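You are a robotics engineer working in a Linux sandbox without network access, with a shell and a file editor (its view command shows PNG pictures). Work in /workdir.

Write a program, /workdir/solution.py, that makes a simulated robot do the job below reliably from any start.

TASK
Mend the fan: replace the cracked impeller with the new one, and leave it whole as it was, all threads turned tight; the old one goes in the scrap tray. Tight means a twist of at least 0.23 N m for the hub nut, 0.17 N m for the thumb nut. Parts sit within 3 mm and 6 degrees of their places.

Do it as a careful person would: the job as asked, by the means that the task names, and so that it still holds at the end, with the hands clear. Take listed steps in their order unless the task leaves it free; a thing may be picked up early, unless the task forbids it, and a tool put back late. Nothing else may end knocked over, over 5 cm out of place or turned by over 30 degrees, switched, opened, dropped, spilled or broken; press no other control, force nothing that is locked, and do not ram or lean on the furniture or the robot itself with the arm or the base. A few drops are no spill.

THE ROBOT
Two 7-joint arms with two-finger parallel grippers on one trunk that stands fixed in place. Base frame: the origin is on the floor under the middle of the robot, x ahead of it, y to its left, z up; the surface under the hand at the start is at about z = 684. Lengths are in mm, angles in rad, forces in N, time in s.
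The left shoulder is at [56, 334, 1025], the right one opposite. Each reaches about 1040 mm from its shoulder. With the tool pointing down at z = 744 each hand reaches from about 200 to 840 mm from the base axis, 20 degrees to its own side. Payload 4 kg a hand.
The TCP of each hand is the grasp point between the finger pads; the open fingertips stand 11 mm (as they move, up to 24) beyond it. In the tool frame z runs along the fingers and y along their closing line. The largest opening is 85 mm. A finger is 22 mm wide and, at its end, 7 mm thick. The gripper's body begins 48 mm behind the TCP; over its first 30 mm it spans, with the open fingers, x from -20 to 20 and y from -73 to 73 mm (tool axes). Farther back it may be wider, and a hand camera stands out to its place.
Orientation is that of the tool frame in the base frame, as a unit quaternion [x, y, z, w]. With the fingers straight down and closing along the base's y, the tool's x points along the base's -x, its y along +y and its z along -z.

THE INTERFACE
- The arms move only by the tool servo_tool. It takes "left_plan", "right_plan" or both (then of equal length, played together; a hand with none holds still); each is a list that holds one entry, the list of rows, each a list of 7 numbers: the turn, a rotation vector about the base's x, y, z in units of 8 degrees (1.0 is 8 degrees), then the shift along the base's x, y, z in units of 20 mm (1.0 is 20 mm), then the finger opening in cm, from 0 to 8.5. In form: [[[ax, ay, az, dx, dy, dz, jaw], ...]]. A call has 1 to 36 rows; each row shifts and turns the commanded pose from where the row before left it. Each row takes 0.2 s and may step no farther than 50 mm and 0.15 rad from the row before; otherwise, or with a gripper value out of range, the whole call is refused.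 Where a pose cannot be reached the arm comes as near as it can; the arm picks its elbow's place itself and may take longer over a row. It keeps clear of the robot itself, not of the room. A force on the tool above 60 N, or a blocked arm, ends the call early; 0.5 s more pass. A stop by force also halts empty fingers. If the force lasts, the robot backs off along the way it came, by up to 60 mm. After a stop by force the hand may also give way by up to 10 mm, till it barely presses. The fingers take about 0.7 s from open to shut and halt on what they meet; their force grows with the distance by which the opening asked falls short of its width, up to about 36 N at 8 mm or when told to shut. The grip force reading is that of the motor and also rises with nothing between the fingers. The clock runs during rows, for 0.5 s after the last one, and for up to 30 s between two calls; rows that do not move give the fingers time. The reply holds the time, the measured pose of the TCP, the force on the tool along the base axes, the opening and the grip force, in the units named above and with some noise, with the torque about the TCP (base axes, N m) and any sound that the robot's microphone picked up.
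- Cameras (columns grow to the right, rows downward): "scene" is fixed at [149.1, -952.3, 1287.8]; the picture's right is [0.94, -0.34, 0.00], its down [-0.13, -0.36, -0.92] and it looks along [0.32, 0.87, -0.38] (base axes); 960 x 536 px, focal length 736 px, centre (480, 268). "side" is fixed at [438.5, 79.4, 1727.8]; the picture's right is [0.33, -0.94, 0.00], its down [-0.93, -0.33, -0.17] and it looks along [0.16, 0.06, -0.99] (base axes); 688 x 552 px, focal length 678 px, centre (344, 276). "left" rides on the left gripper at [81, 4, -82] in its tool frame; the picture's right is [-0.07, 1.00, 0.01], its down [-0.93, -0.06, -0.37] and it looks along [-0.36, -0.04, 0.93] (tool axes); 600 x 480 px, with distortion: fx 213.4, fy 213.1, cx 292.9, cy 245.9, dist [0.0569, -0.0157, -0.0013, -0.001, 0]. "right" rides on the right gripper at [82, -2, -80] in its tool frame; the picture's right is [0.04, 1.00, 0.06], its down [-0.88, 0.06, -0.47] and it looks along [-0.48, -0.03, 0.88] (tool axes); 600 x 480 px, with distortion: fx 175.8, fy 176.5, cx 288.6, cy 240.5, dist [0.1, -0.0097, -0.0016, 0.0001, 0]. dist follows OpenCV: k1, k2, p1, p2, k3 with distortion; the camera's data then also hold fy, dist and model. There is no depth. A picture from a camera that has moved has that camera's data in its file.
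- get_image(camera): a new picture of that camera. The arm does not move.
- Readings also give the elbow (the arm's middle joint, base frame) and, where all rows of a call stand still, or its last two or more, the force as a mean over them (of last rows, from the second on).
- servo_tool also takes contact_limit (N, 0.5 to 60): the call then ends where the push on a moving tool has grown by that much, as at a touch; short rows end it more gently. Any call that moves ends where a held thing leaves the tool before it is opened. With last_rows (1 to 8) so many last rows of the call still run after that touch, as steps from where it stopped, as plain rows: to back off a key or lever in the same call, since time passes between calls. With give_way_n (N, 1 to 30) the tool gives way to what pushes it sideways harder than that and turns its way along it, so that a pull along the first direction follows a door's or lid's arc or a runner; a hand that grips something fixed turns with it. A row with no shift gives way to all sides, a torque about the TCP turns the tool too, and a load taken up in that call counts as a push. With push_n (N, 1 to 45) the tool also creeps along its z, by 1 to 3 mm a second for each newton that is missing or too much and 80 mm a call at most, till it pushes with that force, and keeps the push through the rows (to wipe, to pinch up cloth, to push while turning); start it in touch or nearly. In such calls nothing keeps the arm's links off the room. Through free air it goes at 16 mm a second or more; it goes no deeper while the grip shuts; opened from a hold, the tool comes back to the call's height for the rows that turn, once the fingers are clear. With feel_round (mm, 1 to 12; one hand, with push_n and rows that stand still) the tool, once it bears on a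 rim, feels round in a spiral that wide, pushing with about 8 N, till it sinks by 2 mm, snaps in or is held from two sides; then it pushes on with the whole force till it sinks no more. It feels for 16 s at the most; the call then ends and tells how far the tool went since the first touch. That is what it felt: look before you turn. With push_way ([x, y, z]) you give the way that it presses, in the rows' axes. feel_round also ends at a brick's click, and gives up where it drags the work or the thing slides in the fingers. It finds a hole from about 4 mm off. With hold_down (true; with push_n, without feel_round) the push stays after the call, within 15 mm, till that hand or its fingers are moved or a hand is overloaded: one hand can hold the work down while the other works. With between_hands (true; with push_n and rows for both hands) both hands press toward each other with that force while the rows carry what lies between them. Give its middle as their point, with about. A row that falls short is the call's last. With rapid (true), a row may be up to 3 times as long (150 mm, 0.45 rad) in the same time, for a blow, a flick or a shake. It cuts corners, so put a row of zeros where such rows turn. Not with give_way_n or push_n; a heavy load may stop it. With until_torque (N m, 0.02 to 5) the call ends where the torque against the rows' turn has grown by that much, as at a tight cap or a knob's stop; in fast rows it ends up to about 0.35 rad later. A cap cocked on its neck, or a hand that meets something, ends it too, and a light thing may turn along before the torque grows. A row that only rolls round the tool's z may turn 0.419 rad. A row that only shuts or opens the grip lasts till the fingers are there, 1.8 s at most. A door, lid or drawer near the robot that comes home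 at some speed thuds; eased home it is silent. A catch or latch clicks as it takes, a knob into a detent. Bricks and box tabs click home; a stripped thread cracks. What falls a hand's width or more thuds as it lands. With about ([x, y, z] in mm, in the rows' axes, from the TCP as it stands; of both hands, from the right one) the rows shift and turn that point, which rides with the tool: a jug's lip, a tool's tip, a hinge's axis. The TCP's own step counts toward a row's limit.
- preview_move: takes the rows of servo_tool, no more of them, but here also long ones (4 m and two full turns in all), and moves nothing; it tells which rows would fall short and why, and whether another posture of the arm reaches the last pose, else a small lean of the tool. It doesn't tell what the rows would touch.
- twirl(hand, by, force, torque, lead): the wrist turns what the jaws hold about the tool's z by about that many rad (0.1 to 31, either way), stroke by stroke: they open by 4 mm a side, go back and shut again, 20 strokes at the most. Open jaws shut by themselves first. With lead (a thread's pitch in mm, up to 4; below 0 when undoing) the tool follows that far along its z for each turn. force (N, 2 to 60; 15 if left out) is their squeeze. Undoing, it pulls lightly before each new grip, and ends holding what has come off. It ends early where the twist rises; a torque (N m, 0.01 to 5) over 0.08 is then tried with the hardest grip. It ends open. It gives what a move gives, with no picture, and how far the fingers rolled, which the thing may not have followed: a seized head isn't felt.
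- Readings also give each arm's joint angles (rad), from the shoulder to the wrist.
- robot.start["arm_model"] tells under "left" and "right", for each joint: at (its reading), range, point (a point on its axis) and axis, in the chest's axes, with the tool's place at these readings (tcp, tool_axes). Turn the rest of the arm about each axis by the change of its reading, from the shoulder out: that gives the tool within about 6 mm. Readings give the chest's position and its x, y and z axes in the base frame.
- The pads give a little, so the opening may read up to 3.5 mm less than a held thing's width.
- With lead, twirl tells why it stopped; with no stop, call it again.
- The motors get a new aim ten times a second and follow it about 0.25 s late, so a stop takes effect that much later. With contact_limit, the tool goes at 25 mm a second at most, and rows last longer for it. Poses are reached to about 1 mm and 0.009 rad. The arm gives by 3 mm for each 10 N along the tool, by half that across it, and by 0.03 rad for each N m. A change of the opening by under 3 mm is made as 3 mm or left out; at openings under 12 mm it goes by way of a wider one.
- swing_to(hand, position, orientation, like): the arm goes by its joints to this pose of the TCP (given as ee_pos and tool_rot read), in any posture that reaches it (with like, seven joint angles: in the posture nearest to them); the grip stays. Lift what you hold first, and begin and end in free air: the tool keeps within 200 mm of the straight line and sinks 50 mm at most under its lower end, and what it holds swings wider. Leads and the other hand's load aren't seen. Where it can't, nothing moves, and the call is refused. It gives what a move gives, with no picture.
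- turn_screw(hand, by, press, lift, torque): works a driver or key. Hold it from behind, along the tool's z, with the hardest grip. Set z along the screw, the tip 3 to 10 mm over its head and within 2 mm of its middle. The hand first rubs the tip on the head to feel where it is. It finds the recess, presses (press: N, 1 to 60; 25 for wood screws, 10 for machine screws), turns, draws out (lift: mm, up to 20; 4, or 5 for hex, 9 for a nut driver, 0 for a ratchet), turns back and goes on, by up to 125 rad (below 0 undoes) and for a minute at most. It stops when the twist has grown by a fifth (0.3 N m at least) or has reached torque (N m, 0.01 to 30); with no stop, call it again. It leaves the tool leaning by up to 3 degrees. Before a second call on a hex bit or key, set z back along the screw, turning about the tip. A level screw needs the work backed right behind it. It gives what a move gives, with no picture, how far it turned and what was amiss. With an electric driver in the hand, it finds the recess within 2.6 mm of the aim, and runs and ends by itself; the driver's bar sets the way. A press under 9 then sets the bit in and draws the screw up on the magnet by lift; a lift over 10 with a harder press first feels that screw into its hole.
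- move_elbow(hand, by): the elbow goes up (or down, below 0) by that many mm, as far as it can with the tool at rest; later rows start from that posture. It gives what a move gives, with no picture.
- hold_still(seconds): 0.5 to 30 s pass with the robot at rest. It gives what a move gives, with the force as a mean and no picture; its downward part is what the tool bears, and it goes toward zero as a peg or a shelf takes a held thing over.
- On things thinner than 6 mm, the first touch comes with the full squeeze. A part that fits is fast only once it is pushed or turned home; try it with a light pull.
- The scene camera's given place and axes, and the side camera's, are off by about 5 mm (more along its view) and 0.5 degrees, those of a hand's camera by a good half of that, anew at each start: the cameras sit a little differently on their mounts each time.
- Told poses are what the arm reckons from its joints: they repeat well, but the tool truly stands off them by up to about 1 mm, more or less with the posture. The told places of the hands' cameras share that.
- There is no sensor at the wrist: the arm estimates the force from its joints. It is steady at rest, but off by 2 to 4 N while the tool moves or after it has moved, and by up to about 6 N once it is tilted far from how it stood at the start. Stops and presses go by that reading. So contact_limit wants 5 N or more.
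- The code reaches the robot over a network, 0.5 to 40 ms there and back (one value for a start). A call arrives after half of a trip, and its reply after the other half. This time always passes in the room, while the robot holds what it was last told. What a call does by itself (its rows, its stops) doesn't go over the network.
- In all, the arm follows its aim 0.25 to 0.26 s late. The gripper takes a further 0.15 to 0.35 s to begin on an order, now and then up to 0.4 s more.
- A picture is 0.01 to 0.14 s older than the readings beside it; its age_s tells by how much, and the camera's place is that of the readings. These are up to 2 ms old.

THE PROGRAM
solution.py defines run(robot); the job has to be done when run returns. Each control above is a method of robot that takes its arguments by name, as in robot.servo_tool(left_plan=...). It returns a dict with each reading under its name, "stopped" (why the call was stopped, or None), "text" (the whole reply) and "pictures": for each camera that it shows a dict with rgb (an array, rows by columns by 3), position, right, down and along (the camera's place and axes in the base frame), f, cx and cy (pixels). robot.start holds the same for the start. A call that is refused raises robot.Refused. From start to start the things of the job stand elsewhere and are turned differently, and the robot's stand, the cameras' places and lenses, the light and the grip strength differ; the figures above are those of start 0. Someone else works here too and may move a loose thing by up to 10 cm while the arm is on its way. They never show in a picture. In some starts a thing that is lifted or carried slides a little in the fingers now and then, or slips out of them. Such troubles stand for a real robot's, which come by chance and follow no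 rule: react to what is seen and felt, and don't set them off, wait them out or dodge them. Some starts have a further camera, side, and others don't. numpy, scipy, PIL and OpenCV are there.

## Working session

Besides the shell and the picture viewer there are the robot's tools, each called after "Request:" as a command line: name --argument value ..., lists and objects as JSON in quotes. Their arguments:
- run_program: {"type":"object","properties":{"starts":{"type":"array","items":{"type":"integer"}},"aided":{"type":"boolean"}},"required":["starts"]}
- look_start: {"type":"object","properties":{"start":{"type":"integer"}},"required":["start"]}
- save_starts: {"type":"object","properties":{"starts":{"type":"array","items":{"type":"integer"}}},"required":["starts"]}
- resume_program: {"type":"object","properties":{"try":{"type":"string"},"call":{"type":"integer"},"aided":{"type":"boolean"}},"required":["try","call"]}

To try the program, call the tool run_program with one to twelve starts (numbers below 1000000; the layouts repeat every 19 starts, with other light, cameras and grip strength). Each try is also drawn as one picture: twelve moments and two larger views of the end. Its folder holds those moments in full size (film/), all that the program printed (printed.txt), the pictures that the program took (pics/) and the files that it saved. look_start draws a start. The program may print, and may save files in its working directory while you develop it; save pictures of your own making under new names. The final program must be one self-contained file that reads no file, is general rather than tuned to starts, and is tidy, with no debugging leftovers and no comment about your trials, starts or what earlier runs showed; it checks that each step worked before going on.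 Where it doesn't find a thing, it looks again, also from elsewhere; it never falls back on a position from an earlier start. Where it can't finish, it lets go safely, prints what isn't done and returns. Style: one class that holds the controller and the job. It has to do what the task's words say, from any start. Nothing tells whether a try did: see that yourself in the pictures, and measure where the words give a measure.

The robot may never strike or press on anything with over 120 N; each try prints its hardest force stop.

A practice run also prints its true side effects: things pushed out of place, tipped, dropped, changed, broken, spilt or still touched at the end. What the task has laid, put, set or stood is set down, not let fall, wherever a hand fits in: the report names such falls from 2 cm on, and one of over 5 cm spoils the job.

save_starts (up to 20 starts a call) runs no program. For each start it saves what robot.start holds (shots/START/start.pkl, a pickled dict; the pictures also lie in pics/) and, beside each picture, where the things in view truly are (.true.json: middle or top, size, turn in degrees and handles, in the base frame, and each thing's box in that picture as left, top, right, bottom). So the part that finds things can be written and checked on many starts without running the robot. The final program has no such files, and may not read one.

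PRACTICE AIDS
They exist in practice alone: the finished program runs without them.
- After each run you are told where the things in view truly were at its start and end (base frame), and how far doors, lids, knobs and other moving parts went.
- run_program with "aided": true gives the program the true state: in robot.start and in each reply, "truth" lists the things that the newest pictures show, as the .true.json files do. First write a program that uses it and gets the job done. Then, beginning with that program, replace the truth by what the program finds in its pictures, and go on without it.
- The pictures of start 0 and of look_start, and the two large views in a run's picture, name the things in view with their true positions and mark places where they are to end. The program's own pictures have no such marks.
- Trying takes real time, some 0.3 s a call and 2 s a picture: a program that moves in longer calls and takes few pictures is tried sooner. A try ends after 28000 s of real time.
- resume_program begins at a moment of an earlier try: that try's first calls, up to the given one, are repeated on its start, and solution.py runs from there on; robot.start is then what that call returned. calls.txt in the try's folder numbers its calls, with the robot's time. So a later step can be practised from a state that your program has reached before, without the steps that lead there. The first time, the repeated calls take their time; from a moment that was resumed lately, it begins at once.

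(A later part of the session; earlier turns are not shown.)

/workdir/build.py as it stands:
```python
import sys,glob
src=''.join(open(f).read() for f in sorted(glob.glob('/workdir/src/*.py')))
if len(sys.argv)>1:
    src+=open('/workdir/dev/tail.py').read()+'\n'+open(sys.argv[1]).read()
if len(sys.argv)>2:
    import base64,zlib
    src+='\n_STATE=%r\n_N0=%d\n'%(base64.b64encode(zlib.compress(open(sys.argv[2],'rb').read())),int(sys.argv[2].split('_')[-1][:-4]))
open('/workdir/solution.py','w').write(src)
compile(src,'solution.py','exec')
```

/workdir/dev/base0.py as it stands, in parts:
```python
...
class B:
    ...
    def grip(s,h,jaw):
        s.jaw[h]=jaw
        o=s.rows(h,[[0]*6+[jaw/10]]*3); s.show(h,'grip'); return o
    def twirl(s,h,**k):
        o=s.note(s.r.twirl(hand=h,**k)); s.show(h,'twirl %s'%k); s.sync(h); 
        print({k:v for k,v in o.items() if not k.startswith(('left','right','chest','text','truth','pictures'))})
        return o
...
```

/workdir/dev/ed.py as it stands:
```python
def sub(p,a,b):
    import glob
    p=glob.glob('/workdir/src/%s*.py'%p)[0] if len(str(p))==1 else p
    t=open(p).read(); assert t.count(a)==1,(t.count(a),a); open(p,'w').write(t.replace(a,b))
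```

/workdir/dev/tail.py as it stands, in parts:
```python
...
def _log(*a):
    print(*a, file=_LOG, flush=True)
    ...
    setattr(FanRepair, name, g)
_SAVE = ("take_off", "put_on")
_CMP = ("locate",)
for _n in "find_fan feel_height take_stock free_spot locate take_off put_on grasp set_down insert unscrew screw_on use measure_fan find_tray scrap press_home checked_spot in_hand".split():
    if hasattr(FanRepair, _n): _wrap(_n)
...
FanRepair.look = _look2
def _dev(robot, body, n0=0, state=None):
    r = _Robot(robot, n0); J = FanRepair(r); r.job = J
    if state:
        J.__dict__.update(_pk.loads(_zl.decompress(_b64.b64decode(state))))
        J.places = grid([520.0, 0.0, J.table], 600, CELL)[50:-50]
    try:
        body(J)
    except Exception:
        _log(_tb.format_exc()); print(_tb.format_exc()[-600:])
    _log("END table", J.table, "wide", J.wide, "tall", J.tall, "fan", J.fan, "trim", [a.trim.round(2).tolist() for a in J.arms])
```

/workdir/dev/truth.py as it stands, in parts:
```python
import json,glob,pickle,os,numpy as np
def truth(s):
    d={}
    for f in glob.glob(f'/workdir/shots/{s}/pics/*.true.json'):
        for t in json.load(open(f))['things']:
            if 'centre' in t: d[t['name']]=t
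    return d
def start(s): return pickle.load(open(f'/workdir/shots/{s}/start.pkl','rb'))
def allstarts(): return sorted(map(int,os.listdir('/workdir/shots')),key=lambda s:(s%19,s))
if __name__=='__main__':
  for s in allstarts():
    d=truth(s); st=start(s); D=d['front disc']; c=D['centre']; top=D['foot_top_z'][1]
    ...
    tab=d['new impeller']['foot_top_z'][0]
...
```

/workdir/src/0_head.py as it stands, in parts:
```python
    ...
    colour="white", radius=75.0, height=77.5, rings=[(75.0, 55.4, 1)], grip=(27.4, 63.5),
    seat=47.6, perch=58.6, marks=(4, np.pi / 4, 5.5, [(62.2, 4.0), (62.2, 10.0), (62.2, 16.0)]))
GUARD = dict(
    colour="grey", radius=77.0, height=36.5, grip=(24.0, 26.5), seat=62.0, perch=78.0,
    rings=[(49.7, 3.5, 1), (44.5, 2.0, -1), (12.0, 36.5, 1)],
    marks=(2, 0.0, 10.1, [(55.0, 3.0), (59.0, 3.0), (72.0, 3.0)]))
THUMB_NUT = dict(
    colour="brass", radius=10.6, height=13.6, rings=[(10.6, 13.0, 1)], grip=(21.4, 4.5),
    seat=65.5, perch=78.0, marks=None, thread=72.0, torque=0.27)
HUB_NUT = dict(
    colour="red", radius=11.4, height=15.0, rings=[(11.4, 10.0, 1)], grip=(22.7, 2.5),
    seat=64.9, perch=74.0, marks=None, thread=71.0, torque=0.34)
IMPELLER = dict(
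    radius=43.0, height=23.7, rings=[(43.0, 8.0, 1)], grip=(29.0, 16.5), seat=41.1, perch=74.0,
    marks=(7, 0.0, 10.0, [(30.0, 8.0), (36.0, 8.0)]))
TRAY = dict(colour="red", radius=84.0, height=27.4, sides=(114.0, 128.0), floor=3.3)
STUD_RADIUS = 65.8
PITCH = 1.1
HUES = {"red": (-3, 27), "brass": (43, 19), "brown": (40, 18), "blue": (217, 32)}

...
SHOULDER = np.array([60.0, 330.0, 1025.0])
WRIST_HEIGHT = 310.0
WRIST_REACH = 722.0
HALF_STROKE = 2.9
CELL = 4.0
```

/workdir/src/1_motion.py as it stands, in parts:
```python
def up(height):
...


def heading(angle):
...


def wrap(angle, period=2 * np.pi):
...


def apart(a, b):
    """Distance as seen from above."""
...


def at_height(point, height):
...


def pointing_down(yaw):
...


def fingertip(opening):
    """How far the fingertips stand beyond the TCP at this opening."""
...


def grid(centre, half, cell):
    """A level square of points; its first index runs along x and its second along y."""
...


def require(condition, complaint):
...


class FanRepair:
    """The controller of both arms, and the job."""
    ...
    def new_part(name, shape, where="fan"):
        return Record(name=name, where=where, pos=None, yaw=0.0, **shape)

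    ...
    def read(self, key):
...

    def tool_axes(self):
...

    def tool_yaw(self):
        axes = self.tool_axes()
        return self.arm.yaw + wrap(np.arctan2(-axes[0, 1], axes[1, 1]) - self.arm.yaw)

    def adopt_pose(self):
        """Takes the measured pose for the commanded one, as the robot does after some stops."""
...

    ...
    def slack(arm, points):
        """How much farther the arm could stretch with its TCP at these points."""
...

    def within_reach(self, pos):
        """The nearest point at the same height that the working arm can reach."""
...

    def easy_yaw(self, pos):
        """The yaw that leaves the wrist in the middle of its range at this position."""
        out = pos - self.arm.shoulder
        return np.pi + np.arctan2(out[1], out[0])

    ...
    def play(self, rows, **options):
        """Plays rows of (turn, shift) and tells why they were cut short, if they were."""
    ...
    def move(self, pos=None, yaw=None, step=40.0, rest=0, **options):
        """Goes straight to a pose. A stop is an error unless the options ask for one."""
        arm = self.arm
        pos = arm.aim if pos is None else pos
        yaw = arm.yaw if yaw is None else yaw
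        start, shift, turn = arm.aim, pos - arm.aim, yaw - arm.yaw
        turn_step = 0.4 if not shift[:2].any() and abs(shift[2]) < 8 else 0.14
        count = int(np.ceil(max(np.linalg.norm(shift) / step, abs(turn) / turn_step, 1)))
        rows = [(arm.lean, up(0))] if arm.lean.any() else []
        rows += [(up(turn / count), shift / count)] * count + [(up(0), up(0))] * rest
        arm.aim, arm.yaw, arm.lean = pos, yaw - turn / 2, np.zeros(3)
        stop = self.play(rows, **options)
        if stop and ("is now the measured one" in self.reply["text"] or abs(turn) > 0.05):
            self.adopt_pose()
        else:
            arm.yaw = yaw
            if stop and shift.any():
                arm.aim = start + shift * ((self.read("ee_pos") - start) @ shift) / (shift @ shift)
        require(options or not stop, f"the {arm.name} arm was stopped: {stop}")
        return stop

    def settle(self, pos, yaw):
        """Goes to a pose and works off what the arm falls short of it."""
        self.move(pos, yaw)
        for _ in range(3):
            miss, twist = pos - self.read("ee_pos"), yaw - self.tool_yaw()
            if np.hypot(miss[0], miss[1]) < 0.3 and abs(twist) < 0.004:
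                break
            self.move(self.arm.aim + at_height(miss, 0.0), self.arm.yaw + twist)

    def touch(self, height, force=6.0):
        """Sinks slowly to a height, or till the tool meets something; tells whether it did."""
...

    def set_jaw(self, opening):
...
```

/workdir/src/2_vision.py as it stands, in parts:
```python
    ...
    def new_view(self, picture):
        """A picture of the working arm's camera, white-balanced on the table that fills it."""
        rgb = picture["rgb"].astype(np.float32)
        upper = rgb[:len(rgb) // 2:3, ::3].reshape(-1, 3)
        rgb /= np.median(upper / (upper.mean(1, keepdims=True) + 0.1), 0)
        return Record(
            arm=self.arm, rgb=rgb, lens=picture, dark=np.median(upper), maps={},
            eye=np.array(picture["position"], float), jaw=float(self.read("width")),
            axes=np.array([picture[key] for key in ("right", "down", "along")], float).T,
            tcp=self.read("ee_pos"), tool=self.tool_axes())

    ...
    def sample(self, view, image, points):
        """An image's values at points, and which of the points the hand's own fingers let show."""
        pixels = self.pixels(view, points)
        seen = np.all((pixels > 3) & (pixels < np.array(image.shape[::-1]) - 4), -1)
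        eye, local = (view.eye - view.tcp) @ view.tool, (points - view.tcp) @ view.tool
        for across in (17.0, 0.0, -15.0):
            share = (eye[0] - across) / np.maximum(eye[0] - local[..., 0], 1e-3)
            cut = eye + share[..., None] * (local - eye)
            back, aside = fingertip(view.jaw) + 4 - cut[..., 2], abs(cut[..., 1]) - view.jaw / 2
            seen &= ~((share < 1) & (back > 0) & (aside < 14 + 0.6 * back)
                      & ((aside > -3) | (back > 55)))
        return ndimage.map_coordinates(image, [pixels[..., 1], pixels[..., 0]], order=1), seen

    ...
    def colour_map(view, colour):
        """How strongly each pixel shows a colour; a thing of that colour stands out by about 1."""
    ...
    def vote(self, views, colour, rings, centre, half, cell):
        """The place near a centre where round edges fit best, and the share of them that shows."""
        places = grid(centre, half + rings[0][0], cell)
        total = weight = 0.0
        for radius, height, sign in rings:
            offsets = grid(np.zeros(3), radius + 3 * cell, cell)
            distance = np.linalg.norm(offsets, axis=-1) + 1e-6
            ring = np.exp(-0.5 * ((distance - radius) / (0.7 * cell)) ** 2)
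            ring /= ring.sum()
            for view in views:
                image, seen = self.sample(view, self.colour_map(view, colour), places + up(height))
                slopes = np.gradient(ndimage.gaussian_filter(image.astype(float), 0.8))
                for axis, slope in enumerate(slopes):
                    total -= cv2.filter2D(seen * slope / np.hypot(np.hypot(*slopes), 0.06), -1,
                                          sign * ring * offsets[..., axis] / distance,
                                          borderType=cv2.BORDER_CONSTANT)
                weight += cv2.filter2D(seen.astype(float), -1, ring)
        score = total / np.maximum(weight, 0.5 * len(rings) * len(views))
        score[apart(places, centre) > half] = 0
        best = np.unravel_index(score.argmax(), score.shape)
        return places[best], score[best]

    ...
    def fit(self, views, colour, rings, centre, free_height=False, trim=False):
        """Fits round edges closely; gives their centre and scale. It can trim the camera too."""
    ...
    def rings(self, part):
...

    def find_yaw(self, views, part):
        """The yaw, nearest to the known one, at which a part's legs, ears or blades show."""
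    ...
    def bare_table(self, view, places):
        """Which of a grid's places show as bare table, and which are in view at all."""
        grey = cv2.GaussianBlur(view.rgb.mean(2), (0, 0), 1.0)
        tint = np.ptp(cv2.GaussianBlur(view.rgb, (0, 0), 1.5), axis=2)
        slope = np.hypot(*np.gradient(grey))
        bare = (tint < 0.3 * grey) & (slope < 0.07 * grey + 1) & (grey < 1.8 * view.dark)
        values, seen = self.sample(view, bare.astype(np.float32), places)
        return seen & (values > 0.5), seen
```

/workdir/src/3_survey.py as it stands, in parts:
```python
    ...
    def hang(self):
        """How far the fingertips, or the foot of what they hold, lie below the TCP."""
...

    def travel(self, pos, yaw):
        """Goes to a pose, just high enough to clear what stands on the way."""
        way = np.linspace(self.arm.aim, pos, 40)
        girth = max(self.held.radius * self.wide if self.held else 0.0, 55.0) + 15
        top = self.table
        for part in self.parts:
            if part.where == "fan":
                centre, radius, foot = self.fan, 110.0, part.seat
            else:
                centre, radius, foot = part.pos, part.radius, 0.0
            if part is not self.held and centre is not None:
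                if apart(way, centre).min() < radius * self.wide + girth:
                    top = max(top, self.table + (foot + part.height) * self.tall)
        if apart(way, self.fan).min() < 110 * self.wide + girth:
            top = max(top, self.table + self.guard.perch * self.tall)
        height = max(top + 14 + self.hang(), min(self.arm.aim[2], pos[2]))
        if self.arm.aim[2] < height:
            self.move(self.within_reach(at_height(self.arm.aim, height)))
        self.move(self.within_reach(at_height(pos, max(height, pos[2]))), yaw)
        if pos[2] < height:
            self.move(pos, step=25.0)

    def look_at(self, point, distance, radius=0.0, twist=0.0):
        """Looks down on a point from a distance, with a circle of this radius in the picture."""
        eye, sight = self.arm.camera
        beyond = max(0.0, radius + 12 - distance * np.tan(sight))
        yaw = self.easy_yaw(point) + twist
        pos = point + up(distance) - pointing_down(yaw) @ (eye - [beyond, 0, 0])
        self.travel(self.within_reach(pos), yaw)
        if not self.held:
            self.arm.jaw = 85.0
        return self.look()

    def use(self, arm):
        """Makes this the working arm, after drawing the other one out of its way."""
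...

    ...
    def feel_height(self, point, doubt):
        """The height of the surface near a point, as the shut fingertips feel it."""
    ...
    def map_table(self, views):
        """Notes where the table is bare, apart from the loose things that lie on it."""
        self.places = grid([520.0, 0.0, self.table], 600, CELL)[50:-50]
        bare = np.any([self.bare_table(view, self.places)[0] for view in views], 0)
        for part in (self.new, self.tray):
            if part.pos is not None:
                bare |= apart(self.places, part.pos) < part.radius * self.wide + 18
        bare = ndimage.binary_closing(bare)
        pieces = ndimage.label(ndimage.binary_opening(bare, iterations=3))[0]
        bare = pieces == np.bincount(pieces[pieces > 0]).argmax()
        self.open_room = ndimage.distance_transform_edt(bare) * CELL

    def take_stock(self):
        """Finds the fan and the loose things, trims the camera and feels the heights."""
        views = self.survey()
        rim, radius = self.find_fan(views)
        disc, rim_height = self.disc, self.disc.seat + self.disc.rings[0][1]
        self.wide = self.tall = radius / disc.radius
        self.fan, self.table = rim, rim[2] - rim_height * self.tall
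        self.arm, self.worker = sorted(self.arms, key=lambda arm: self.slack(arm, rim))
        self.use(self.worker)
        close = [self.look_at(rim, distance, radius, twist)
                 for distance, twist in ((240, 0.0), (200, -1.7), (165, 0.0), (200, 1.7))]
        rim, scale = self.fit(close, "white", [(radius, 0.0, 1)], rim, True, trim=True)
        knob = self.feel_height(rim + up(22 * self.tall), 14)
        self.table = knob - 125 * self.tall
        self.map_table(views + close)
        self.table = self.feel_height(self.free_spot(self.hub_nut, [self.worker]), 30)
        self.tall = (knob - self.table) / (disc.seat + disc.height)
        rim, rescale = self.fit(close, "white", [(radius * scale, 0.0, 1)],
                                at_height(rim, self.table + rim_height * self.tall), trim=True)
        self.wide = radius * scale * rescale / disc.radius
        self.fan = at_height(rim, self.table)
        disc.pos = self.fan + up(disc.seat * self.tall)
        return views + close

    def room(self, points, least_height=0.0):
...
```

```bash
cd /workdir && python3 - <<'E'
exec(open('dev/ed.py').read())
sub(0,'"red": (-3, 27)','"red": (1, 23)')
sub(0,'WRIST_REACH = 722.0','WRIST_REACH = 724.0')
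sub(0,'STUD_RADIUS = 65.8\n','STUD_RADIUS = 65.8\nFAN_RADIUS = 105.0\n')
sub(1,'''        axes = self.tool_axes()
        return self.arm.yaw + wrap(np.arctan2(-axes[0, 1], axes[1, 1]) - self.arm.yaw)
''','''        """The measured yaw, counted on through whole turns as the wrist is wound."""
        axes = self.tool_axes()
        rough = self.easy_yaw(self.read("ee_pos")) - self.arm.side * self.read("joint angles")[6]
        return rough + wrap(np.arctan2(-axes[0, 1], axes[1, 1]) - rough)
''')
sub(1,'''        arm.aim, arm.yaw, arm.lean = pos, yaw - turn / 2, np.zeros(3)
        stop = self.play(rows, **options)
        if stop and ("is now the measured one" in self.reply["text"] or abs(turn) > 0.05):
            self.adopt_pose()
        else:
            arm.yaw = yaw
            if stop and shift.any():
                arm.aim = start + shift * ((self.read("ee_pos") - start) @ shift) / (shift @ shift)
''','''        arm.aim, arm.yaw, arm.lean = pos, yaw, np.zeros(3)
        stop = self.play(rows, **options)
        if stop and "on the row's line" in self.reply["text"] and shift.any() and not turn:
            arm.aim = start + shift * ((self.read("ee_pos") - start) @ shift) / (shift @ shift)
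        elif stop:
            self.adopt_pose()
''')
sub(1,'''    def settle(self, pos, yaw):''','''    def settle(self, pos, yaw, play=0.3):''')
sub(1,'''< 0.3 and abs(twist) < 0.004''','''< play and abs(twist) < play / 70''')
sub(1,'''    def easy_yaw(''','''    def above(self, pos, height):
        """The point over a position at a height, or as high as the working arm gets there."""
        rise = np.sqrt(max(WRIST_REACH ** 2 - apart(pos, self.arm.shoulder) ** 2, 0.0))
        return at_height(pos, max(pos[2], min(height, SHOULDER[2] + rise - WRIST_HEIGHT)))

    def easy_yaw(''')
sub(2,'dark=np.median(upper), maps={},','dark=np.percentile(upper, 35), maps={},')
sub(2,'''tool=self.tool_axes())''','''tool=self.tool_axes(),
            load=self.held.radius * self.wide + 4 if self.held else 0.0)''')
sub(2,'''        return ndimage.map_coordinates(image''','''        share = (25 - eye[2]) / np.maximum(local[..., 2] - eye[2], 1e-3)
        seen &= apart(eye + share[..., None] * (local - eye), [0, 0]) >= view.load
        return ndimage.map_coordinates(image''')
sub(2,"which of the points the hand's own fingers let show","which of the points the hand and its load let show")
sub(2,'''        return seen & (values > 0.5), seen
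''','''        patches = ndimage.label(ndimage.binary_opening(seen & (values > 0.5)))[0]
        sizes = np.bincount(patches.ravel(), minlength=2)[1:]
        return patches == sizes.argmax() + 1, seen
''')
sub(2,'(grey < 1.8 * view.dark)','(grey < 1.85 * view.dark)')
t=open('src/3_survey.py').read()
a=t.index('    def travel('); b=t.index('    def look_at(')
t=t[:a]+'''    def travel(self, pos, yaw):
        """Goes to a pose, just high enough to clear what stands on the way."""
        start = self.arm.aim
        way = np.linspace(start, pos, 40)
        girth = max(self.held.radius * self.wide if self.held else 0.0, 55.0) + 15
        things = [(self.fan, FAN_RADIUS, self.guard.perch)]
        for part in self.parts:
            if part.where == "fan":
                things.append((self.fan, FAN_RADIUS, part.seat + part.height))
            elif part.where == "table" and part.pos is not None:
                things.append((part.pos, part.radius, part.height))
        top = max([height for centre, radius, height in things
                   if apart(way, centre).min() < radius * self.wide + girth], default=0.0)
        height = max(self.table + top * self.tall + 14 + self.hang(), min(start[2], pos[2]))
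        for point in (self.above(start, height), self.within_reach(at_height(start, height))):
            if point[2] > self.arm.aim[2] + 1:
                self.move(point)
        self.move(self.within_reach(at_height(pos, max(height, pos[2]))), yaw)
        for point in (self.above(pos, height), pos):
            if point[2] < self.arm.aim[2]:
                self.move(point, step=25.0)

'''+t[b:]
a=t.index('        return views + close\n')
t=t[:a]+'''        views += close
        for part in (self.tray, self.new):
            part.pos = self.spot(views, part, self.fan, 560)
            if part.pos is None:
                self.search(part, self.fan)
        self.map_table(views)

    def measure_studs(self):
        """Finds the thumb nuts, and by them the fan's yaw and the home of every part."""
        level = self.fan + up(THUMB_NUT["seat"] * self.tall)
        pair = Record(pos=level, yaw=-np.pi / 2, colour="brass",
                      marks=(2, 0.0, THUMB_NUT["radius"], [(STUD_RADIUS, THUMB_NUT["height"])]))
        yaw = self.find_yaw([self.look_at(level, 200, 80)], pair)
        for nut, side in zip(self.thumb_nuts, (1, -1)):
            nut.pos = level + side * STUD_RADIUS * self.wide * heading(yaw)
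            require(self.pinpoint(nut), "a thumb nut is not on its stud")
            nut.home = nut.pos
        first, second = (nut.pos for nut in self.thumb_nuts)
        require(apart((first + second) / 2, self.fan) < 3, "the studs do not match the disc")
        self.fan = at_height((first + second) / 2, self.table)
        self.fan_yaw = np.arctan2(*(first - second)[1::-1])
        for part in (self.disc, self.guard, self.hub_nut, self.old, self.new):
            part.home = self.fan + up(part.seat * self.tall)
            part.yaw += self.fan_yaw
            if part.where == "fan":
                part.pos = part.home

    # ---- finding loose things ----

    def spot(self, views, part, centre, half):
        """Where a part stands near a centre in these views, or None."""
        if part is self.tray:
            return self.spot_tray(views, centre, half)
        others = [other for other in self.parts if other is not part and other.pos is not None
                  and other.name == part.name]
        pos, score = self.vote(views, part.colour, self.rings(part), centre, half,
                               4.0 if part in (self.disc, self.new) else 1.5, others)
        return pos if score > part.likeness else None

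    def spot_tray(self, views, centre, half):
        places = grid(centre, half + 100, CELL)
        red = np.zeros(places.shape[:2])
        count = np.zeros_like(red)
        for view in views:
            values, seen = self.sample(view, self.colour_map(view, "red"),
                                       places + up(self.tray.height * self.tall))
            red += seen * np.clip(values * 5 - 2.5, -1, 1)
            count += seen
        offsets = grid(np.zeros(3), 100, CELL) / self.wide
        scores = []
        for yaw in np.arange(18) * np.pi / 18:
            inside = np.all(abs(offsets @ pointing_down(yaw))[..., :2] * 2 < self.tray.sides, -1)
            scores.append(cv2.filter2D(red / np.maximum(count, 1), -1, inside / inside.sum()))
        score = ndimage.gaussian_filter(np.max(scores, 0), 1.0)
        best = np.unravel_index(score.argmax(), score.shape)
        return places[best] if score[best] > self.tray.likeness else None

    def search(self, part, centre):
        """Looks for a loose part from high up, round a centre first and then farther off."""
        centre = at_height(centre, self.table)
        stands = [centre] + [centre + 110 * heading(way) for way in np.arange(4) * np.pi / 2]
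        stands += [np.array([x, y, self.table]) for y in (-380, -130, 130, 380) for x in (420, 650)]
        for stand in stands:
            if not self.held:
                self.use(self.arm_for(stand, -70))
            stand = np.minimum(stand, [self.fan[0] + 90, np.inf, np.inf])
            pos = self.spot([self.look_at(stand, 310, 130)], part, stand, 170)
            if pos is not None:
                part.pos = pos
                return
        raise RuntimeError(f"the {part.name} is nowhere to be seen")

    def pinpoint(self, part):
        """Measures a part's place from straight above; tells whether it was there."""
        radius = part.radius * self.wide
        top = part.pos + up(part.height * self.tall)
        if part is self.tray:
            pos = self.spot([self.look_at(top, 220, radius)], part, part.pos, 40)
            near = pos is not None and apart(pos, part.pos) < 25
            part.pos = pos if near else part.pos
            return near
        views = [self.look_at(top, 135 + 0.5 * radius, radius)]
        pos = self.spot(views, part, part.pos, 20)
        if pos is None:
            return False
        part.pos = self.fit(views, part.colour, self.rings(part), pos)[0]
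        if part is self.disc:
            aside = 140 * heading(self.easy_yaw(pos) + np.pi / 2)
            views = [self.look_at(top + side * aside, 140) for side in (1, -1)]
        if part.marks:
            part.yaw = self.find_yaw(views, part)
        return True

    def locate(self, part):
        """Brings the known place of a loose part up to date, wherever it has got to."""
        for _ in range(3):
            if self.pinpoint(part):
                return
            self.search(part, part.pos)
        raise RuntimeError(f"the {part.name} cannot be made out")

    # ---- room on the table ----

    def room(self, points, least_height=0.0):
        """How far points lie from anything on the table that is at least so high."""
        cells = (points[..., :2] - self.places[0, 0, :2]) / CELL
        room = ndimage.map_coordinates(self.open_room, np.moveaxis(cells, -1, 0), order=1)
        for part in self.parts:
            if part.where == "table" and part.pos is not None and part.height >= least_height:
                room = np.minimum(room, apart(points, part.pos) - part.radius * self.wide)
        return np.minimum(room, apart(points, self.fan) - FAN_RADIUS * self.wide)

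    def clear_yaw(self, pos):
        """A yaw that keeps the gripper's body and its camera off tall things at a position."""
        if apart(pos, self.fan) < 80 * self.wide:
            return self.easy_yaw(pos)
        twists = np.linspace(-2.4, 2.4, 25)
        yaws = self.easy_yaw(pos) + twists
        cost = 3 * abs(twists)
        for way, out, girth in ((np.pi, 85, 45), (np.pi / 2, 50, 25), (-np.pi / 2, 50, 25)):
            cost += np.maximum(girth - self.room(pos + out * heading(yaws + way), 50), 0)
        return yaws[cost.argmin()]

    def leeway(self, arm, points):
        """How far places on the table lie inside the area that an arm works in."""
        return np.min([self.slack(arm, points + up(90)), apart(points, arm.shoulder) - 260,
                       arm.side * points[..., 1] + 220], 0)

    def arm_for(self, pos, leeway=0.0):
        """The arm that works on the fan if it reaches a place, or else the one that reaches best."""
        if self.leeway(self.worker, pos) > leeway:
            return self.worker
        return max(self.arms, key=lambda arm: self.leeway(arm, pos))

    def free_spot(self, part, arms):
        """The place nearest to the fan with room for a part and for the hands of these arms."""
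        places = self.places
        spare = np.min([self.room(places) - part.radius * self.wide - 34, self.room(places, 50) - 80]
                       + [self.leeway(arm, places) - 40 for arm in arms], 0)
        behind = np.maximum(places[..., 0] - self.fan[0], 0)
        cost = apart(places, self.fan) + behind - 20 * np.minimum(spare, 0)
        return places[np.unravel_index(cost.argmin(), cost.shape)]

    def checked_spot(self, part, arms):
        """A free spot that a fresh look shows to be free."""
        radius = part.radius * self.wide + 20
        for _ in range(6):
            spot = self.free_spot(part, arms)
            places = grid(spot, radius + 30, 2.0)
            bare, seen = self.bare_table(self.look_at(spot, 250, radius), places)
            taken = places[seen & ~bare & (apart(places, spot) < radius)]
            if len(taken) < 25:
                return spot
            for point in taken[::len(taken) // 12]:
                self.open_room = np.minimum(self.open_room, apart(self.places, point))
        raise RuntimeError(f"there is no room for the {part.name}")
'''
t=t.replace('''        bare = ndimage.binary_closing(bare)
        pieces = ndimage.label(ndimage.binary_opening(bare, iterations=3))[0]
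        bare = pieces == np.bincount(pieces[pieces > 0]).argmax()
        self.open_room = ndimage.distance_transform_edt(bare) * CELL
''','''        self.open_room = ndimage.distance_transform_edt(ndimage.binary_closing(bare)) * CELL
''')
open('src/3_survey.py','w').write(t)
sub(0,'seat=47.6, perch=58.6, marks','likeness=0.6, seat=47.6, perch=58.6,\n    marks')
sub(0,'(12.0, 36.5, 1)],','(12.0, 36.5, 1)], likeness=0.4,')
sub(0,'    seat=65.5,','    likeness=0.7, seat=65.5,')
sub(0,'    seat=64.9,','    likeness=0.7, seat=64.9,')
sub(0,'    marks=(7,','    likeness=0.45, marks=(7,')
sub(0,'floor=3.3)','floor=3.3, likeness=0.45)')
sub(0,'#   grip:','#   likeness: least share of its outline that has to show for it to count as found\n#   grip:')
E
```

```text
(no output)
```

```bash
cd /workdir && python3 - <<'E'
exec(open('dev/ed.py').read())
t=open('src/3_survey.py').read()
a=t.index('    def search('); b=t.index('    # ---- room on the table')
t=t[:a]+'''    def pinpoint(self, part, guess):
        """Measures a part's place from straight above a guess; tells whether it was there."""
        if part.where == "table" and not self.held and self.leeway(self.arm, guess) < 0:
            self.use(self.arm_for(guess))
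        radius = part.radius * self.wide
        top = guess + up(part.height * self.tall)
        views = [self.look_at(top, 220 if part is self.tray else 135 + radius / 2, radius)]
        pos = self.spot(views, part, guess, 25)
        if pos is None:
            return False
        if part is not self.tray:
            pos = self.fit(views, part.colour, self.rings(part), pos)[0]
        part.pos = pos
        if part is self.disc:
            aside = 140 * heading(self.easy_yaw(pos) + np.pi / 2)
            views = [self.look_at(top + side * aside, 140, 70) for side in (1, -1)]
        if part.marks:
            part.yaw = self.find_yaw(views, part)
        return True

    def locate(self, part):
        """Finds a loose part where it last was, or round that place, or anywhere on the table."""
        if part.pos is not None and self.pinpoint(part, part.pos):
            return
        centre = self.fan if part.pos is None else part.pos
        stands = [centre] + [centre + 120 * heading(way) for way in np.arange(1, 5) * np.pi / 2]
        stands += [np.array([x, y, self.table]) for y in (-380, -130, 130, 380) for x in (420, 650)]
        for stand in stands:
            stand = np.minimum(stand, [self.fan[0] + 90, np.inf, np.inf])
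            if not self.held and self.leeway(self.arm, stand) < -100:
                self.use(self.arm_for(stand))
            guess = self.spot([self.look_at(stand, 310, 130)], part, stand, 180)
            if guess is not None and self.pinpoint(part, guess):
                return
        raise RuntimeError(f"the {part.name} is nowhere to be seen")

'''+t[b:]
open('src/3_survey.py','w').write(t)
sub(3,'self.search(part, self.fan)','self.locate(part)')
sub(3,'''            nut.pos = level + side * STUD_RADIUS * self.wide * heading(yaw)
            require(self.pinpoint(nut), "a''','''            stud = level + side * STUD_RADIUS * self.wide * heading(yaw)
            require(self.pinpoint(nut, stud), "a''')
sub(3,'''        others = [other for other in self.parts if other is not part and other.pos is not None
                  and other.name == part.name]
''','')
sub(3,'''4.0 if part in (self.disc, self.new) else 1.5, others)''','''max(1.5, half / 150))''')
sub(3,'''        best = np.unravel_index(score.argmax(), score.shape)
        return places[best] if''','''        score[apart(places, centre) > half] = 0
        best = np.unravel_index(score.argmax(), score.shape)
        return places[best] if''')
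E
cat > src/4_job.py <<'E'

    # ---- handling ----

    def grip_height(self, part, foot):
        """The height of the TCP that holds a part whose foot is at this height."""
        return foot + part.grip[1] * self.tall + fingertip(part.grip[0] * self.wide)

    def is_gripped(self, part):
        return abs(self.read("width") - part.grip[0] * self.wide) < 3.0

    def straddle(self, part, yaw):
        """Brings the open fingers down on both sides of a part's boss."""
        pos = at_height(part.pos, self.grip_height(part, part.pos[2]))
        hover = pos + up((part.height - part.grip[1]) * self.tall + 5)
        self.arm.jaw = part.grip[0] * self.wide + 11
        self.travel(hover, yaw)
        self.settle(hover, yaw, 0.5)
        require(not self.touch(pos[2]), f"the fingers landed on top of the {part.name}")

    def take_hold(self, part):
        """Shuts the fingers on a part and notes how it sits between them."""
        self.set_jaw(0.0)
        require(self.is_gripped(part), f"the fingers missed the {part.name}")
        tcp, yaw = self.read("ee_pos"), self.tool_yaw()
        part.offset = np.array([(part.pos - tcp) @ heading(yaw), 0.0, part.pos[2] - tcp[2]])
        part.turn = part.yaw - yaw
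        self.held = part

    def lever(self, yaw):
        """The way from the TCP to the foot of the held part, at this yaw of the tool."""
        return Rotation.from_euler("z", yaw).apply(self.held.offset)

    def foot(self):
        return self.read("ee_pos") + self.lever(self.tool_yaw())

    def lift(self):
        """Draws the held part straight up, off the table or clear of its pins."""
        part = self.held
        top = self.table + (part.perch * self.tall + 5 if part.where == "fan" else 12)
        self.move(self.arm.aim + up(max(top - self.foot()[2], 0)), step=3.0)
        require(self.is_gripped(part) and self.foot()[2] > top - 3,
                f"the {part.name} did not come up")
        part.where = "hand"

    def pick(self, part):
        if part.where == "table":
            self.locate(part)
        self.straddle(part, self.clear_yaw(part.pos))
        self.take_hold(part)
        self.lift()

    def let_go(self, where):
        """Opens the fingers from the held part, which stands by now, and rises clear of it."""
        part = self.held
        part.pos, part.yaw, part.where = self.foot(), self.tool_yaw() + part.turn, where
        self.held = None
        self.arm.jaw = part.grip[0] * self.wide + 11
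        self.move(at_height(self.arm.aim, self.read("ee_pos")[2]), rest=3)
        self.move(self.arm.aim + up(20), step=10.0)

    def set_down(self, spot, where="table"):
        """Stands the held part on a spot, by touch."""
        part, yaw = self.held, self.clear_yaw(spot)
        self.travel(spot + up(14) - self.lever(yaw), yaw)
        touched = self.touch(self.arm.aim[2] - 21)
        require(touched and self.foot()[2] < spot[2] + 8, f"the {part.name} found no footing")
        self.let_go(where)
        part.pos[2] = spot[2]

    def fetch(self, part, arm):
        """Gets a part into an arm's grip; if need be the other arm first sets it within reach."""
        if part.where == "table" and self.leeway(arm, part.pos) >= 0:
            self.use(arm)
            self.pick(part)
            if self.arm is not arm:
                self.set_down(self.free_spot(part, self.arms))
        else:
            self.use(self.worker if part.where == "fan" else self.arm_for(part.pos))
            spot = None if self.arm is arm else self.checked_spot(part, self.arms)
            self.pick(part)
            if self.arm is not arm:
                self.set_down(spot)
        if not self.held:
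            self.use(arm)
            self.pick(part)
        require(self.arm is arm, f"the {part.name} is out of the {arm.name} arm's reach")

    def insert(self, yaw, rest):
        """Lowers the held part onto its pins till its foot is at the height of rest."""
        part = self.held
        hover = at_height(part.home, self.table + part.perch * self.tall + 5) - self.lever(yaw)
        self.travel(self.above(hover, hover[2] + 10), yaw)
        if not self.touch(hover[2]):
            self.settle(hover, yaw)
        floor = rest - part.offset[2] - 6
        slop = min(3.0, (self.table + part.perch * self.tall - rest) / 2)
        self.touch(floor)
        if self.foot()[2] > rest + slop:
            self.play([(up(0), up(0))] * 3, push_n=8, feel_round=4)
            self.adopt_pose()
            self.touch(floor)
        require(self.is_gripped(part) and self.foot()[2] < rest + slop,
                f"the {part.name} did not go onto its seat")

    # ---- threads ----

    def stroke_axis(self, nut, wound):
        """Where the TCP holds a nut that is wound this far off its seat."""
        rise = min(wound / (2 * np.pi) * PITCH, (nut.thread - nut.seat) * self.tall)
        return at_height(nut.home, self.grip_height(nut, nut.home[2] + max(rise, 0.0)))

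    def wind_back(self, nut, wound, twist):
        """Opens the fingers from a nut on its thread and turns the wrist for the next stroke."""
        axis = self.stroke_axis(nut, wound)
        self.held = None
        self.arm.jaw = nut.grip[0] * self.wide + 8
        self.move(axis, rest=1)
        self.settle(axis, self.easy_yaw(axis) + twist, 0.9)
        nut.pos = nut.home + axis - self.stroke_axis(nut, 0.0)

    def stroke(self, turn, lead, **options):
        """Turns the held nut while pulling or pushing it lightly; tells how far it rose."""
        start = self.read("ee_pos")[2]
        self.move(at_height(self.arm.aim, start + lead), self.arm.yaw + turn, **options)
        return self.read("ee_pos")[2] - start

    def unscrew(self, nut):
        """Turns a nut, stroke by stroke, till it follows a light pull."""
        self.straddle(nut, self.easy_yaw(nut.home) - HALF_STROKE)
        for _ in range(16):
            self.take_hold(nut)
            rise = self.stroke(2 * HALF_STROKE, 4.0 if nut.strokes else 1.0)
            nut.strokes += 1
            if rise > 2.6:
                return self.lift()
            self.wind_back(nut, nut.strokes * 2 * HALF_STROKE, -HALF_STROKE)
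        raise RuntimeError(f"the {nut.name} does not come off")

    def start_thread(self, nut):
        """Sets a nut on its pin and turns it till it withstands a light pull."""
        self.fetch(nut, self.worker)
        yaw = self.easy_yaw(nut.home) + HALF_STROKE
        self.insert(yaw, self.table + nut.thread * self.tall)
        for _ in range(3):
            self.stroke(-2 * HALF_STROKE, -3.0, until_torque=0.4)
            if self.stroke(0.0, 4.0, rest=1) < 2.0:
                nut.where = "fan"
                nut.strokes -= 1
                return
            self.move(yaw=yaw)
            self.touch(self.arm.aim[2] - 10)
        raise RuntimeError(f"the thread of the {nut.name} does not take")

    def screw_on(self, nut):
        """Runs a nut down with a light grip, tightens it and feels whether it is on its seat."""
        if nut.where != "fan":
            self.start_thread(nut)
        else:
            self.straddle(nut, self.easy_yaw(nut.home))
        while nut.strokes > 0:
            self.wind_back(nut, (nut.strokes - 0.5) * 2 * HALF_STROKE, HALF_STROKE)
            self.set_jaw(nut.grip[0] * self.wide - 2.5)
            self.stroke(-2 * HALF_STROKE, -PITCH, until_torque=0.3)
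            nut.strokes -= 1
        self.wind_back(nut, np.pi, 0.0)
        for _ in range(10):
            self.reply = self.robot.twirl(hand=self.arm.name, by=6.0, force=20, torque=nut.torque,
                                          lead=PITCH)
            self.adopt_pose()
            tight = "rose to the torque" in (self.reply["stopped"] or "")
            self.wind_back(nut, 0.0 if tight else np.pi, 0.0)
            if tight:
                break
        require(tight, f"the {nut.name} does not get tight")
        top = nut.home + up(nut.height * self.tall)
        if self.feel_height(top, 9) > top[2] + 2:
            self.unscrew(nut)
            raise RuntimeError(f"the {nut.name} jammed short of its seat")

    # ---- the job ----

    def take_off(self, part):
        """Takes a part off the fan and stands it on the table."""
        if part.where == "fan":
            self.use(self.worker)
            spot = self.checked_spot(part, [self.worker])
            if hasattr(part, "thread"):
                self.unscrew(part)
            else:
                self.pick(part)
            self.set_down(spot)

    def scrap(self, part):
        """Stands a part in the middle of the scrap tray."""
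        self.fetch(part, self.arm_for(self.tray.pos))
        self.locate(self.tray)
        require(self.leeway(self.arm, self.tray.pos) > -8, "the tray is out of reach")
        self.set_down(self.tray.pos + up(self.tray.floor * self.tall), "tray")

    def put_on(self, part):
        """Sets a part on its seat in the fan, turned as the fan is."""
        self.fetch(part, self.worker)
        easy = self.easy_yaw(part.home)
        period = 2 * np.pi / (part.marks[0] if part is self.new else 1)
        self.insert(easy + wrap(self.fan_yaw - part.turn - easy, period),
                    part.home[2] + (4 if part is self.disc else 0))
        self.let_go("fan")

    def press_home(self, disc):
        """Presses on the disc's knob till it is as low as it was found."""
        knob = disc.home + up(disc.height * self.tall)
        self.feel_height(knob, 12)
        for force in (28, 46):
            self.touch(knob[2] + fingertip(0.0) - 20, force)
            self.move(self.above(self.arm.aim, knob[2] + fingertip(0.0) + 12), step=10.0)
            if self.feel_height(knob, 12) < knob[2] + 0.8:
                return
        raise RuntimeError("the front disc does not go home")

    def recover(self):
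        """Leaves the hand empty and clear after a step that went wrong."""
        part = self.held
        if part and part.where == "hand" and self.is_gripped(part):
            self.move(self.above(self.arm.aim, self.arm.aim[2] + 10), step=3.0)
            self.set_down(self.free_spot(part, [self.arm]))
            return
        if part and part.where == "hand":
            part.pos, part.where = at_height(self.foot(), self.table), "table"
        self.held = None
        self.set_jaw(min(float(self.read("width")) + 8, 85.0))
        self.move(self.within_reach(self.arm.aim + up(25)), step=10.0)

    def run(self):
        steps = [("find the fan and its parts", self.take_stock, ()),
                 ("take the front disc off", self.take_off, (self.disc,)),
                 ("find the thumb nuts", self.measure_studs, ())]
        steps += [(f"take the {part.name} off", self.take_off, (part,))
                  for part in (*self.thumb_nuts, self.guard, self.hub_nut)]
        steps += [("put the cracked impeller in the tray", self.scrap, (self.old,))]
        steps += [(f"fit the {part.name}",
                   self.screw_on if hasattr(part, "thread") else self.put_on, (part,))
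                  for part in (self.new, self.hub_nut, self.guard, *self.thumb_nuts, self.disc)]
        steps += [("press the front disc home", self.press_home, (self.disc,)),
                  ("draw the hands back", self.withdraw, ())]
        self.work_through(steps)

    def work_through(self, steps):
        failures = 0
        while steps:
            try:
                if failures:
                    self.recover()
                if failures < 4:
                    steps[0][1](*steps[0][2])
                    steps, failures = steps[1:], 0
                    continue
            except (RuntimeError, self.robot.Refused) as trouble:
                print(f"Trouble when trying to {steps[0][0]}: {trouble}")
                failures += 1
                if failures < 6:
                    continue
            print("Not done:", "; ".join(name for name, _, _ in steps))
            return
        print("The fan is mended.")


def run(robot):
    FanRepair(robot).run()
E
python3 - <<'E'
exec(open('/workdir/dev/ed.py').read())
sub(1,'pos=None, yaw=0.0, **shape','pos=None, yaw=0.0, strokes=0, **shape')
sub(0,'floor=3.3, likeness=0.45)','floor=3.3,\n            likeness=0.45, marks=None)')
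sub('/workdir/dev/tail.py','_SAVE = ("take_off", "put_on")','_SAVE = ("take_off", "put_on", "screw_on", "scrap", "measure_studs", "press_home")')
sub('/workdir/dev/tail.py','_CMP = ("locate",)','_CMP = ("pinpoint",)')
sub('/workdir/dev/tail.py','grasp set_down insert unscrew screw_on use measure_fan find_tray','pinpoint pick set_down insert unscrew start_thread screw_on measure_studs recover')
sub('/workdir/dev/tail.py','def _dev(','''_vote = FanRepair.vote
def _vote2(s, views, colour, rings, centre, half, cell):
    r = _vote(s, views, colour, rings, centre, half, cell)
    if cell != 5.0: _log("  vote", colour, r[0], "%.2f" % r[1])
    return r
FanRepair.vote = _vote2
def _dev(''')
E
cat > dev/x_all.py <<'E'
def run(robot):
    _dev(robot, lambda J: J.run())
E
cat > /tmp/a.py <<'E'
exec(open('/workdir/dev/off.py').read())
for run,fan in(('011_start42',[639,3]),('011_start37',[459,-130])):
  J,V=load(run); V=list(V.values()); J.fan=at_height(fan,J.table); J.worker=J.arm
  if run[-1]=='2': J.wide=1.087
  for a in J.arms: a.trim=np.zeros(6)
  t=time.time()
  print(J.vote(V,'blue',J.rings(J.new),J.fan,560,3.7))
  for p in(J.tray,J.new): p.pos=J.spot(V,p,J.fan,560); print(p.pos,time.time()-t)
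  J.map_table(V)
  for p in (J.disc,*J.thumb_nuts,J.guard,J.hub_nut):
      p.pos=J.free_spot(p,[J.arm]); p.where='table'; print(p.name,p.pos,J.clear_yaw(p.pos)-J.easy_yaw(p.pos))
  print(J.free_spot(J.old,J.arms),time.time()-t)
E
python3 /tmp/a.py; python3 build.py dev/x_all.py
```

```text
(array([439.2 , 117.7 , 814.59]), np.float64(0.6758260358222918))
[ 679.   -233.    814.59] 1.011190414428711
[437.4  118.73 814.59] 1.297811508178711
front disc [416.   -52.   814.59] 0.0
thumb nut [580.   188.   814.59] 0.0
thumb nut [636.   200.   814.59] 0.0
guard [488.   280.   814.59] 0.0
hub nut [620.   256.   814.59] 0.0
[316.    76.   814.59] 1.735612154006958
(array([507.1 ,  32.8 , 645.89]), np.float64(0.7401962695420791))
[ 343.   -430.    645.89] 0.9089300632476807
[507.53  30.53 645.89] 1.1845030784606934
front disc [300.    20.   645.89] 0.0
thumb nut [ 372.   -296.    645.89] 0.0
thumb nut [ 436.   -316.    645.89] 0.0
guard [424.   164.   645.89] 0.0
hub nut [ 496.   -316.    645.89] 0.0
[ 276.   -128.    645.89] 1.614736557006836
```

Request:
run_program --starts '[42,37]' --aided true

```text
start 42: the program ran to its end; ended at 147 s after 94 calls; force stops 0; side effects: none; picture: runs/012_start42/film.png
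truly, at the start (base frame, mm): new impeller middle [436.0, 120.0, 818.0], turned -145.0 degrees; finger guard middle [639.0, 3.0, 900.0], turned -84.0 degrees; hub nut middle [639.0, 3.0, 891.0], turned -84.0 degrees; thumb nut middle [631.0, 74.0, 891.0], turned -84.0 degrees; thumb nut middle [646.0, -68.0, 891.0], turned -84.0 degrees; front disc middle [639.0, 3.0, 908.0], turned -84.0 degrees; cracked impeller middle [640.0, 3.0, 867.0], turned -84.0 degrees; scrap tray top [684.0, -240.0, 808.0], turned -89.0 degrees; scrap tray middle [684.0, -240.0, 820.0], turned -89.0 degrees
truly, at the end (base frame, mm): new impeller middle [436.0, 120.0, 818.0], turned -145.0 degrees; finger guard middle [639.0, 3.0, 900.0], turned -84.0 degrees; hub nut middle [639.0, 3.0, 891.0], turned -84.0 degrees; thumb nut middle [646.0, -68.0, 891.0], turned -84.0 degrees; front disc middle [639.0, 3.0, 908.0], turned -84.0 degrees; cracked impeller middle [640.0, 3.0, 867.0], turned -84.0 degrees; scrap tray top [684.0, -240.0, 808.0], turned -89.0 degrees; leaflet middle [911.0, 35.0, 953.0], turned -89.0 degrees; scrap tray middle [684.0, -240.0, 820.0], turned -89.0 degrees
Trouble when trying to take the front disc off: the front disc did not come up
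Trouble when trying to take the front disc off: the front disc did not come up
Trouble when trying to take the front disc off: the front disc did not come up
Trouble when trying to take the front disc off: the front disc did not come up
Not done: take the front disc off; find the thumb nuts; take the thumb nut off; take the thumb nut off; take the guard off; take the hub nut off; put the cracked impeller in the tray; fit the new impeller; fit the hub nut; fit the guard; fit the thumb nut; fit the thumb nut; fit the front disc; press the front disc home; draw the hands back

start 37: the program ran to its end; ended at 1016 s after 521 calls; force stops 0; side effects: none; picture: runs/012_start37/film.png
truly, at the start (base frame, mm): new impeller middle [505.0, 27.0, 668.0], turned -177.0 degrees; finger guard middle [459.0, -130.0, 733.0], turned -97.0 degrees; thumb nut middle [467.0, -64.0, 726.0], turned -97.0 degrees; thumb nut middle [451.0, -197.0, 726.0], turned -97.0 degrees; front disc middle [459.0, -130.0, 739.0], turned -97.0 degrees; cracked impeller middle [460.0, -130.0, 707.0], turned -97.0 degrees; scrap tray top [345.0, -426.0, 661.0], turned -40.0 degrees; leaflet middle [777.0, -67.0, 774.0], turned -85.0 degrees; scrap tray middle [345.0, -426.0, 670.0], turned -40.0 degrees
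truly, at the end (base frame, mm): new impeller middle [459.0, -132.0, 707.0], turned 151.0 degrees; finger guard middle [458.0, -129.0, 733.0], turned -97.0 degrees; thumb nut middle [467.0, -64.0, 726.0], turned 88.0 degrees; thumb nut middle [451.0, -197.0, 726.0], turned 104.0 degrees; front disc middle [459.0, -130.0, 739.0], turned -97.0 degrees; cracked impeller middle [345.0, -431.0, 672.0], turned -140.0 degrees; scrap tray top [345.0, -426.0, 661.0], turned -40.0 degrees; scrap tray middle [345.0, -426.0, 670.0], turned -40.0 degrees
The fan is mended.
```

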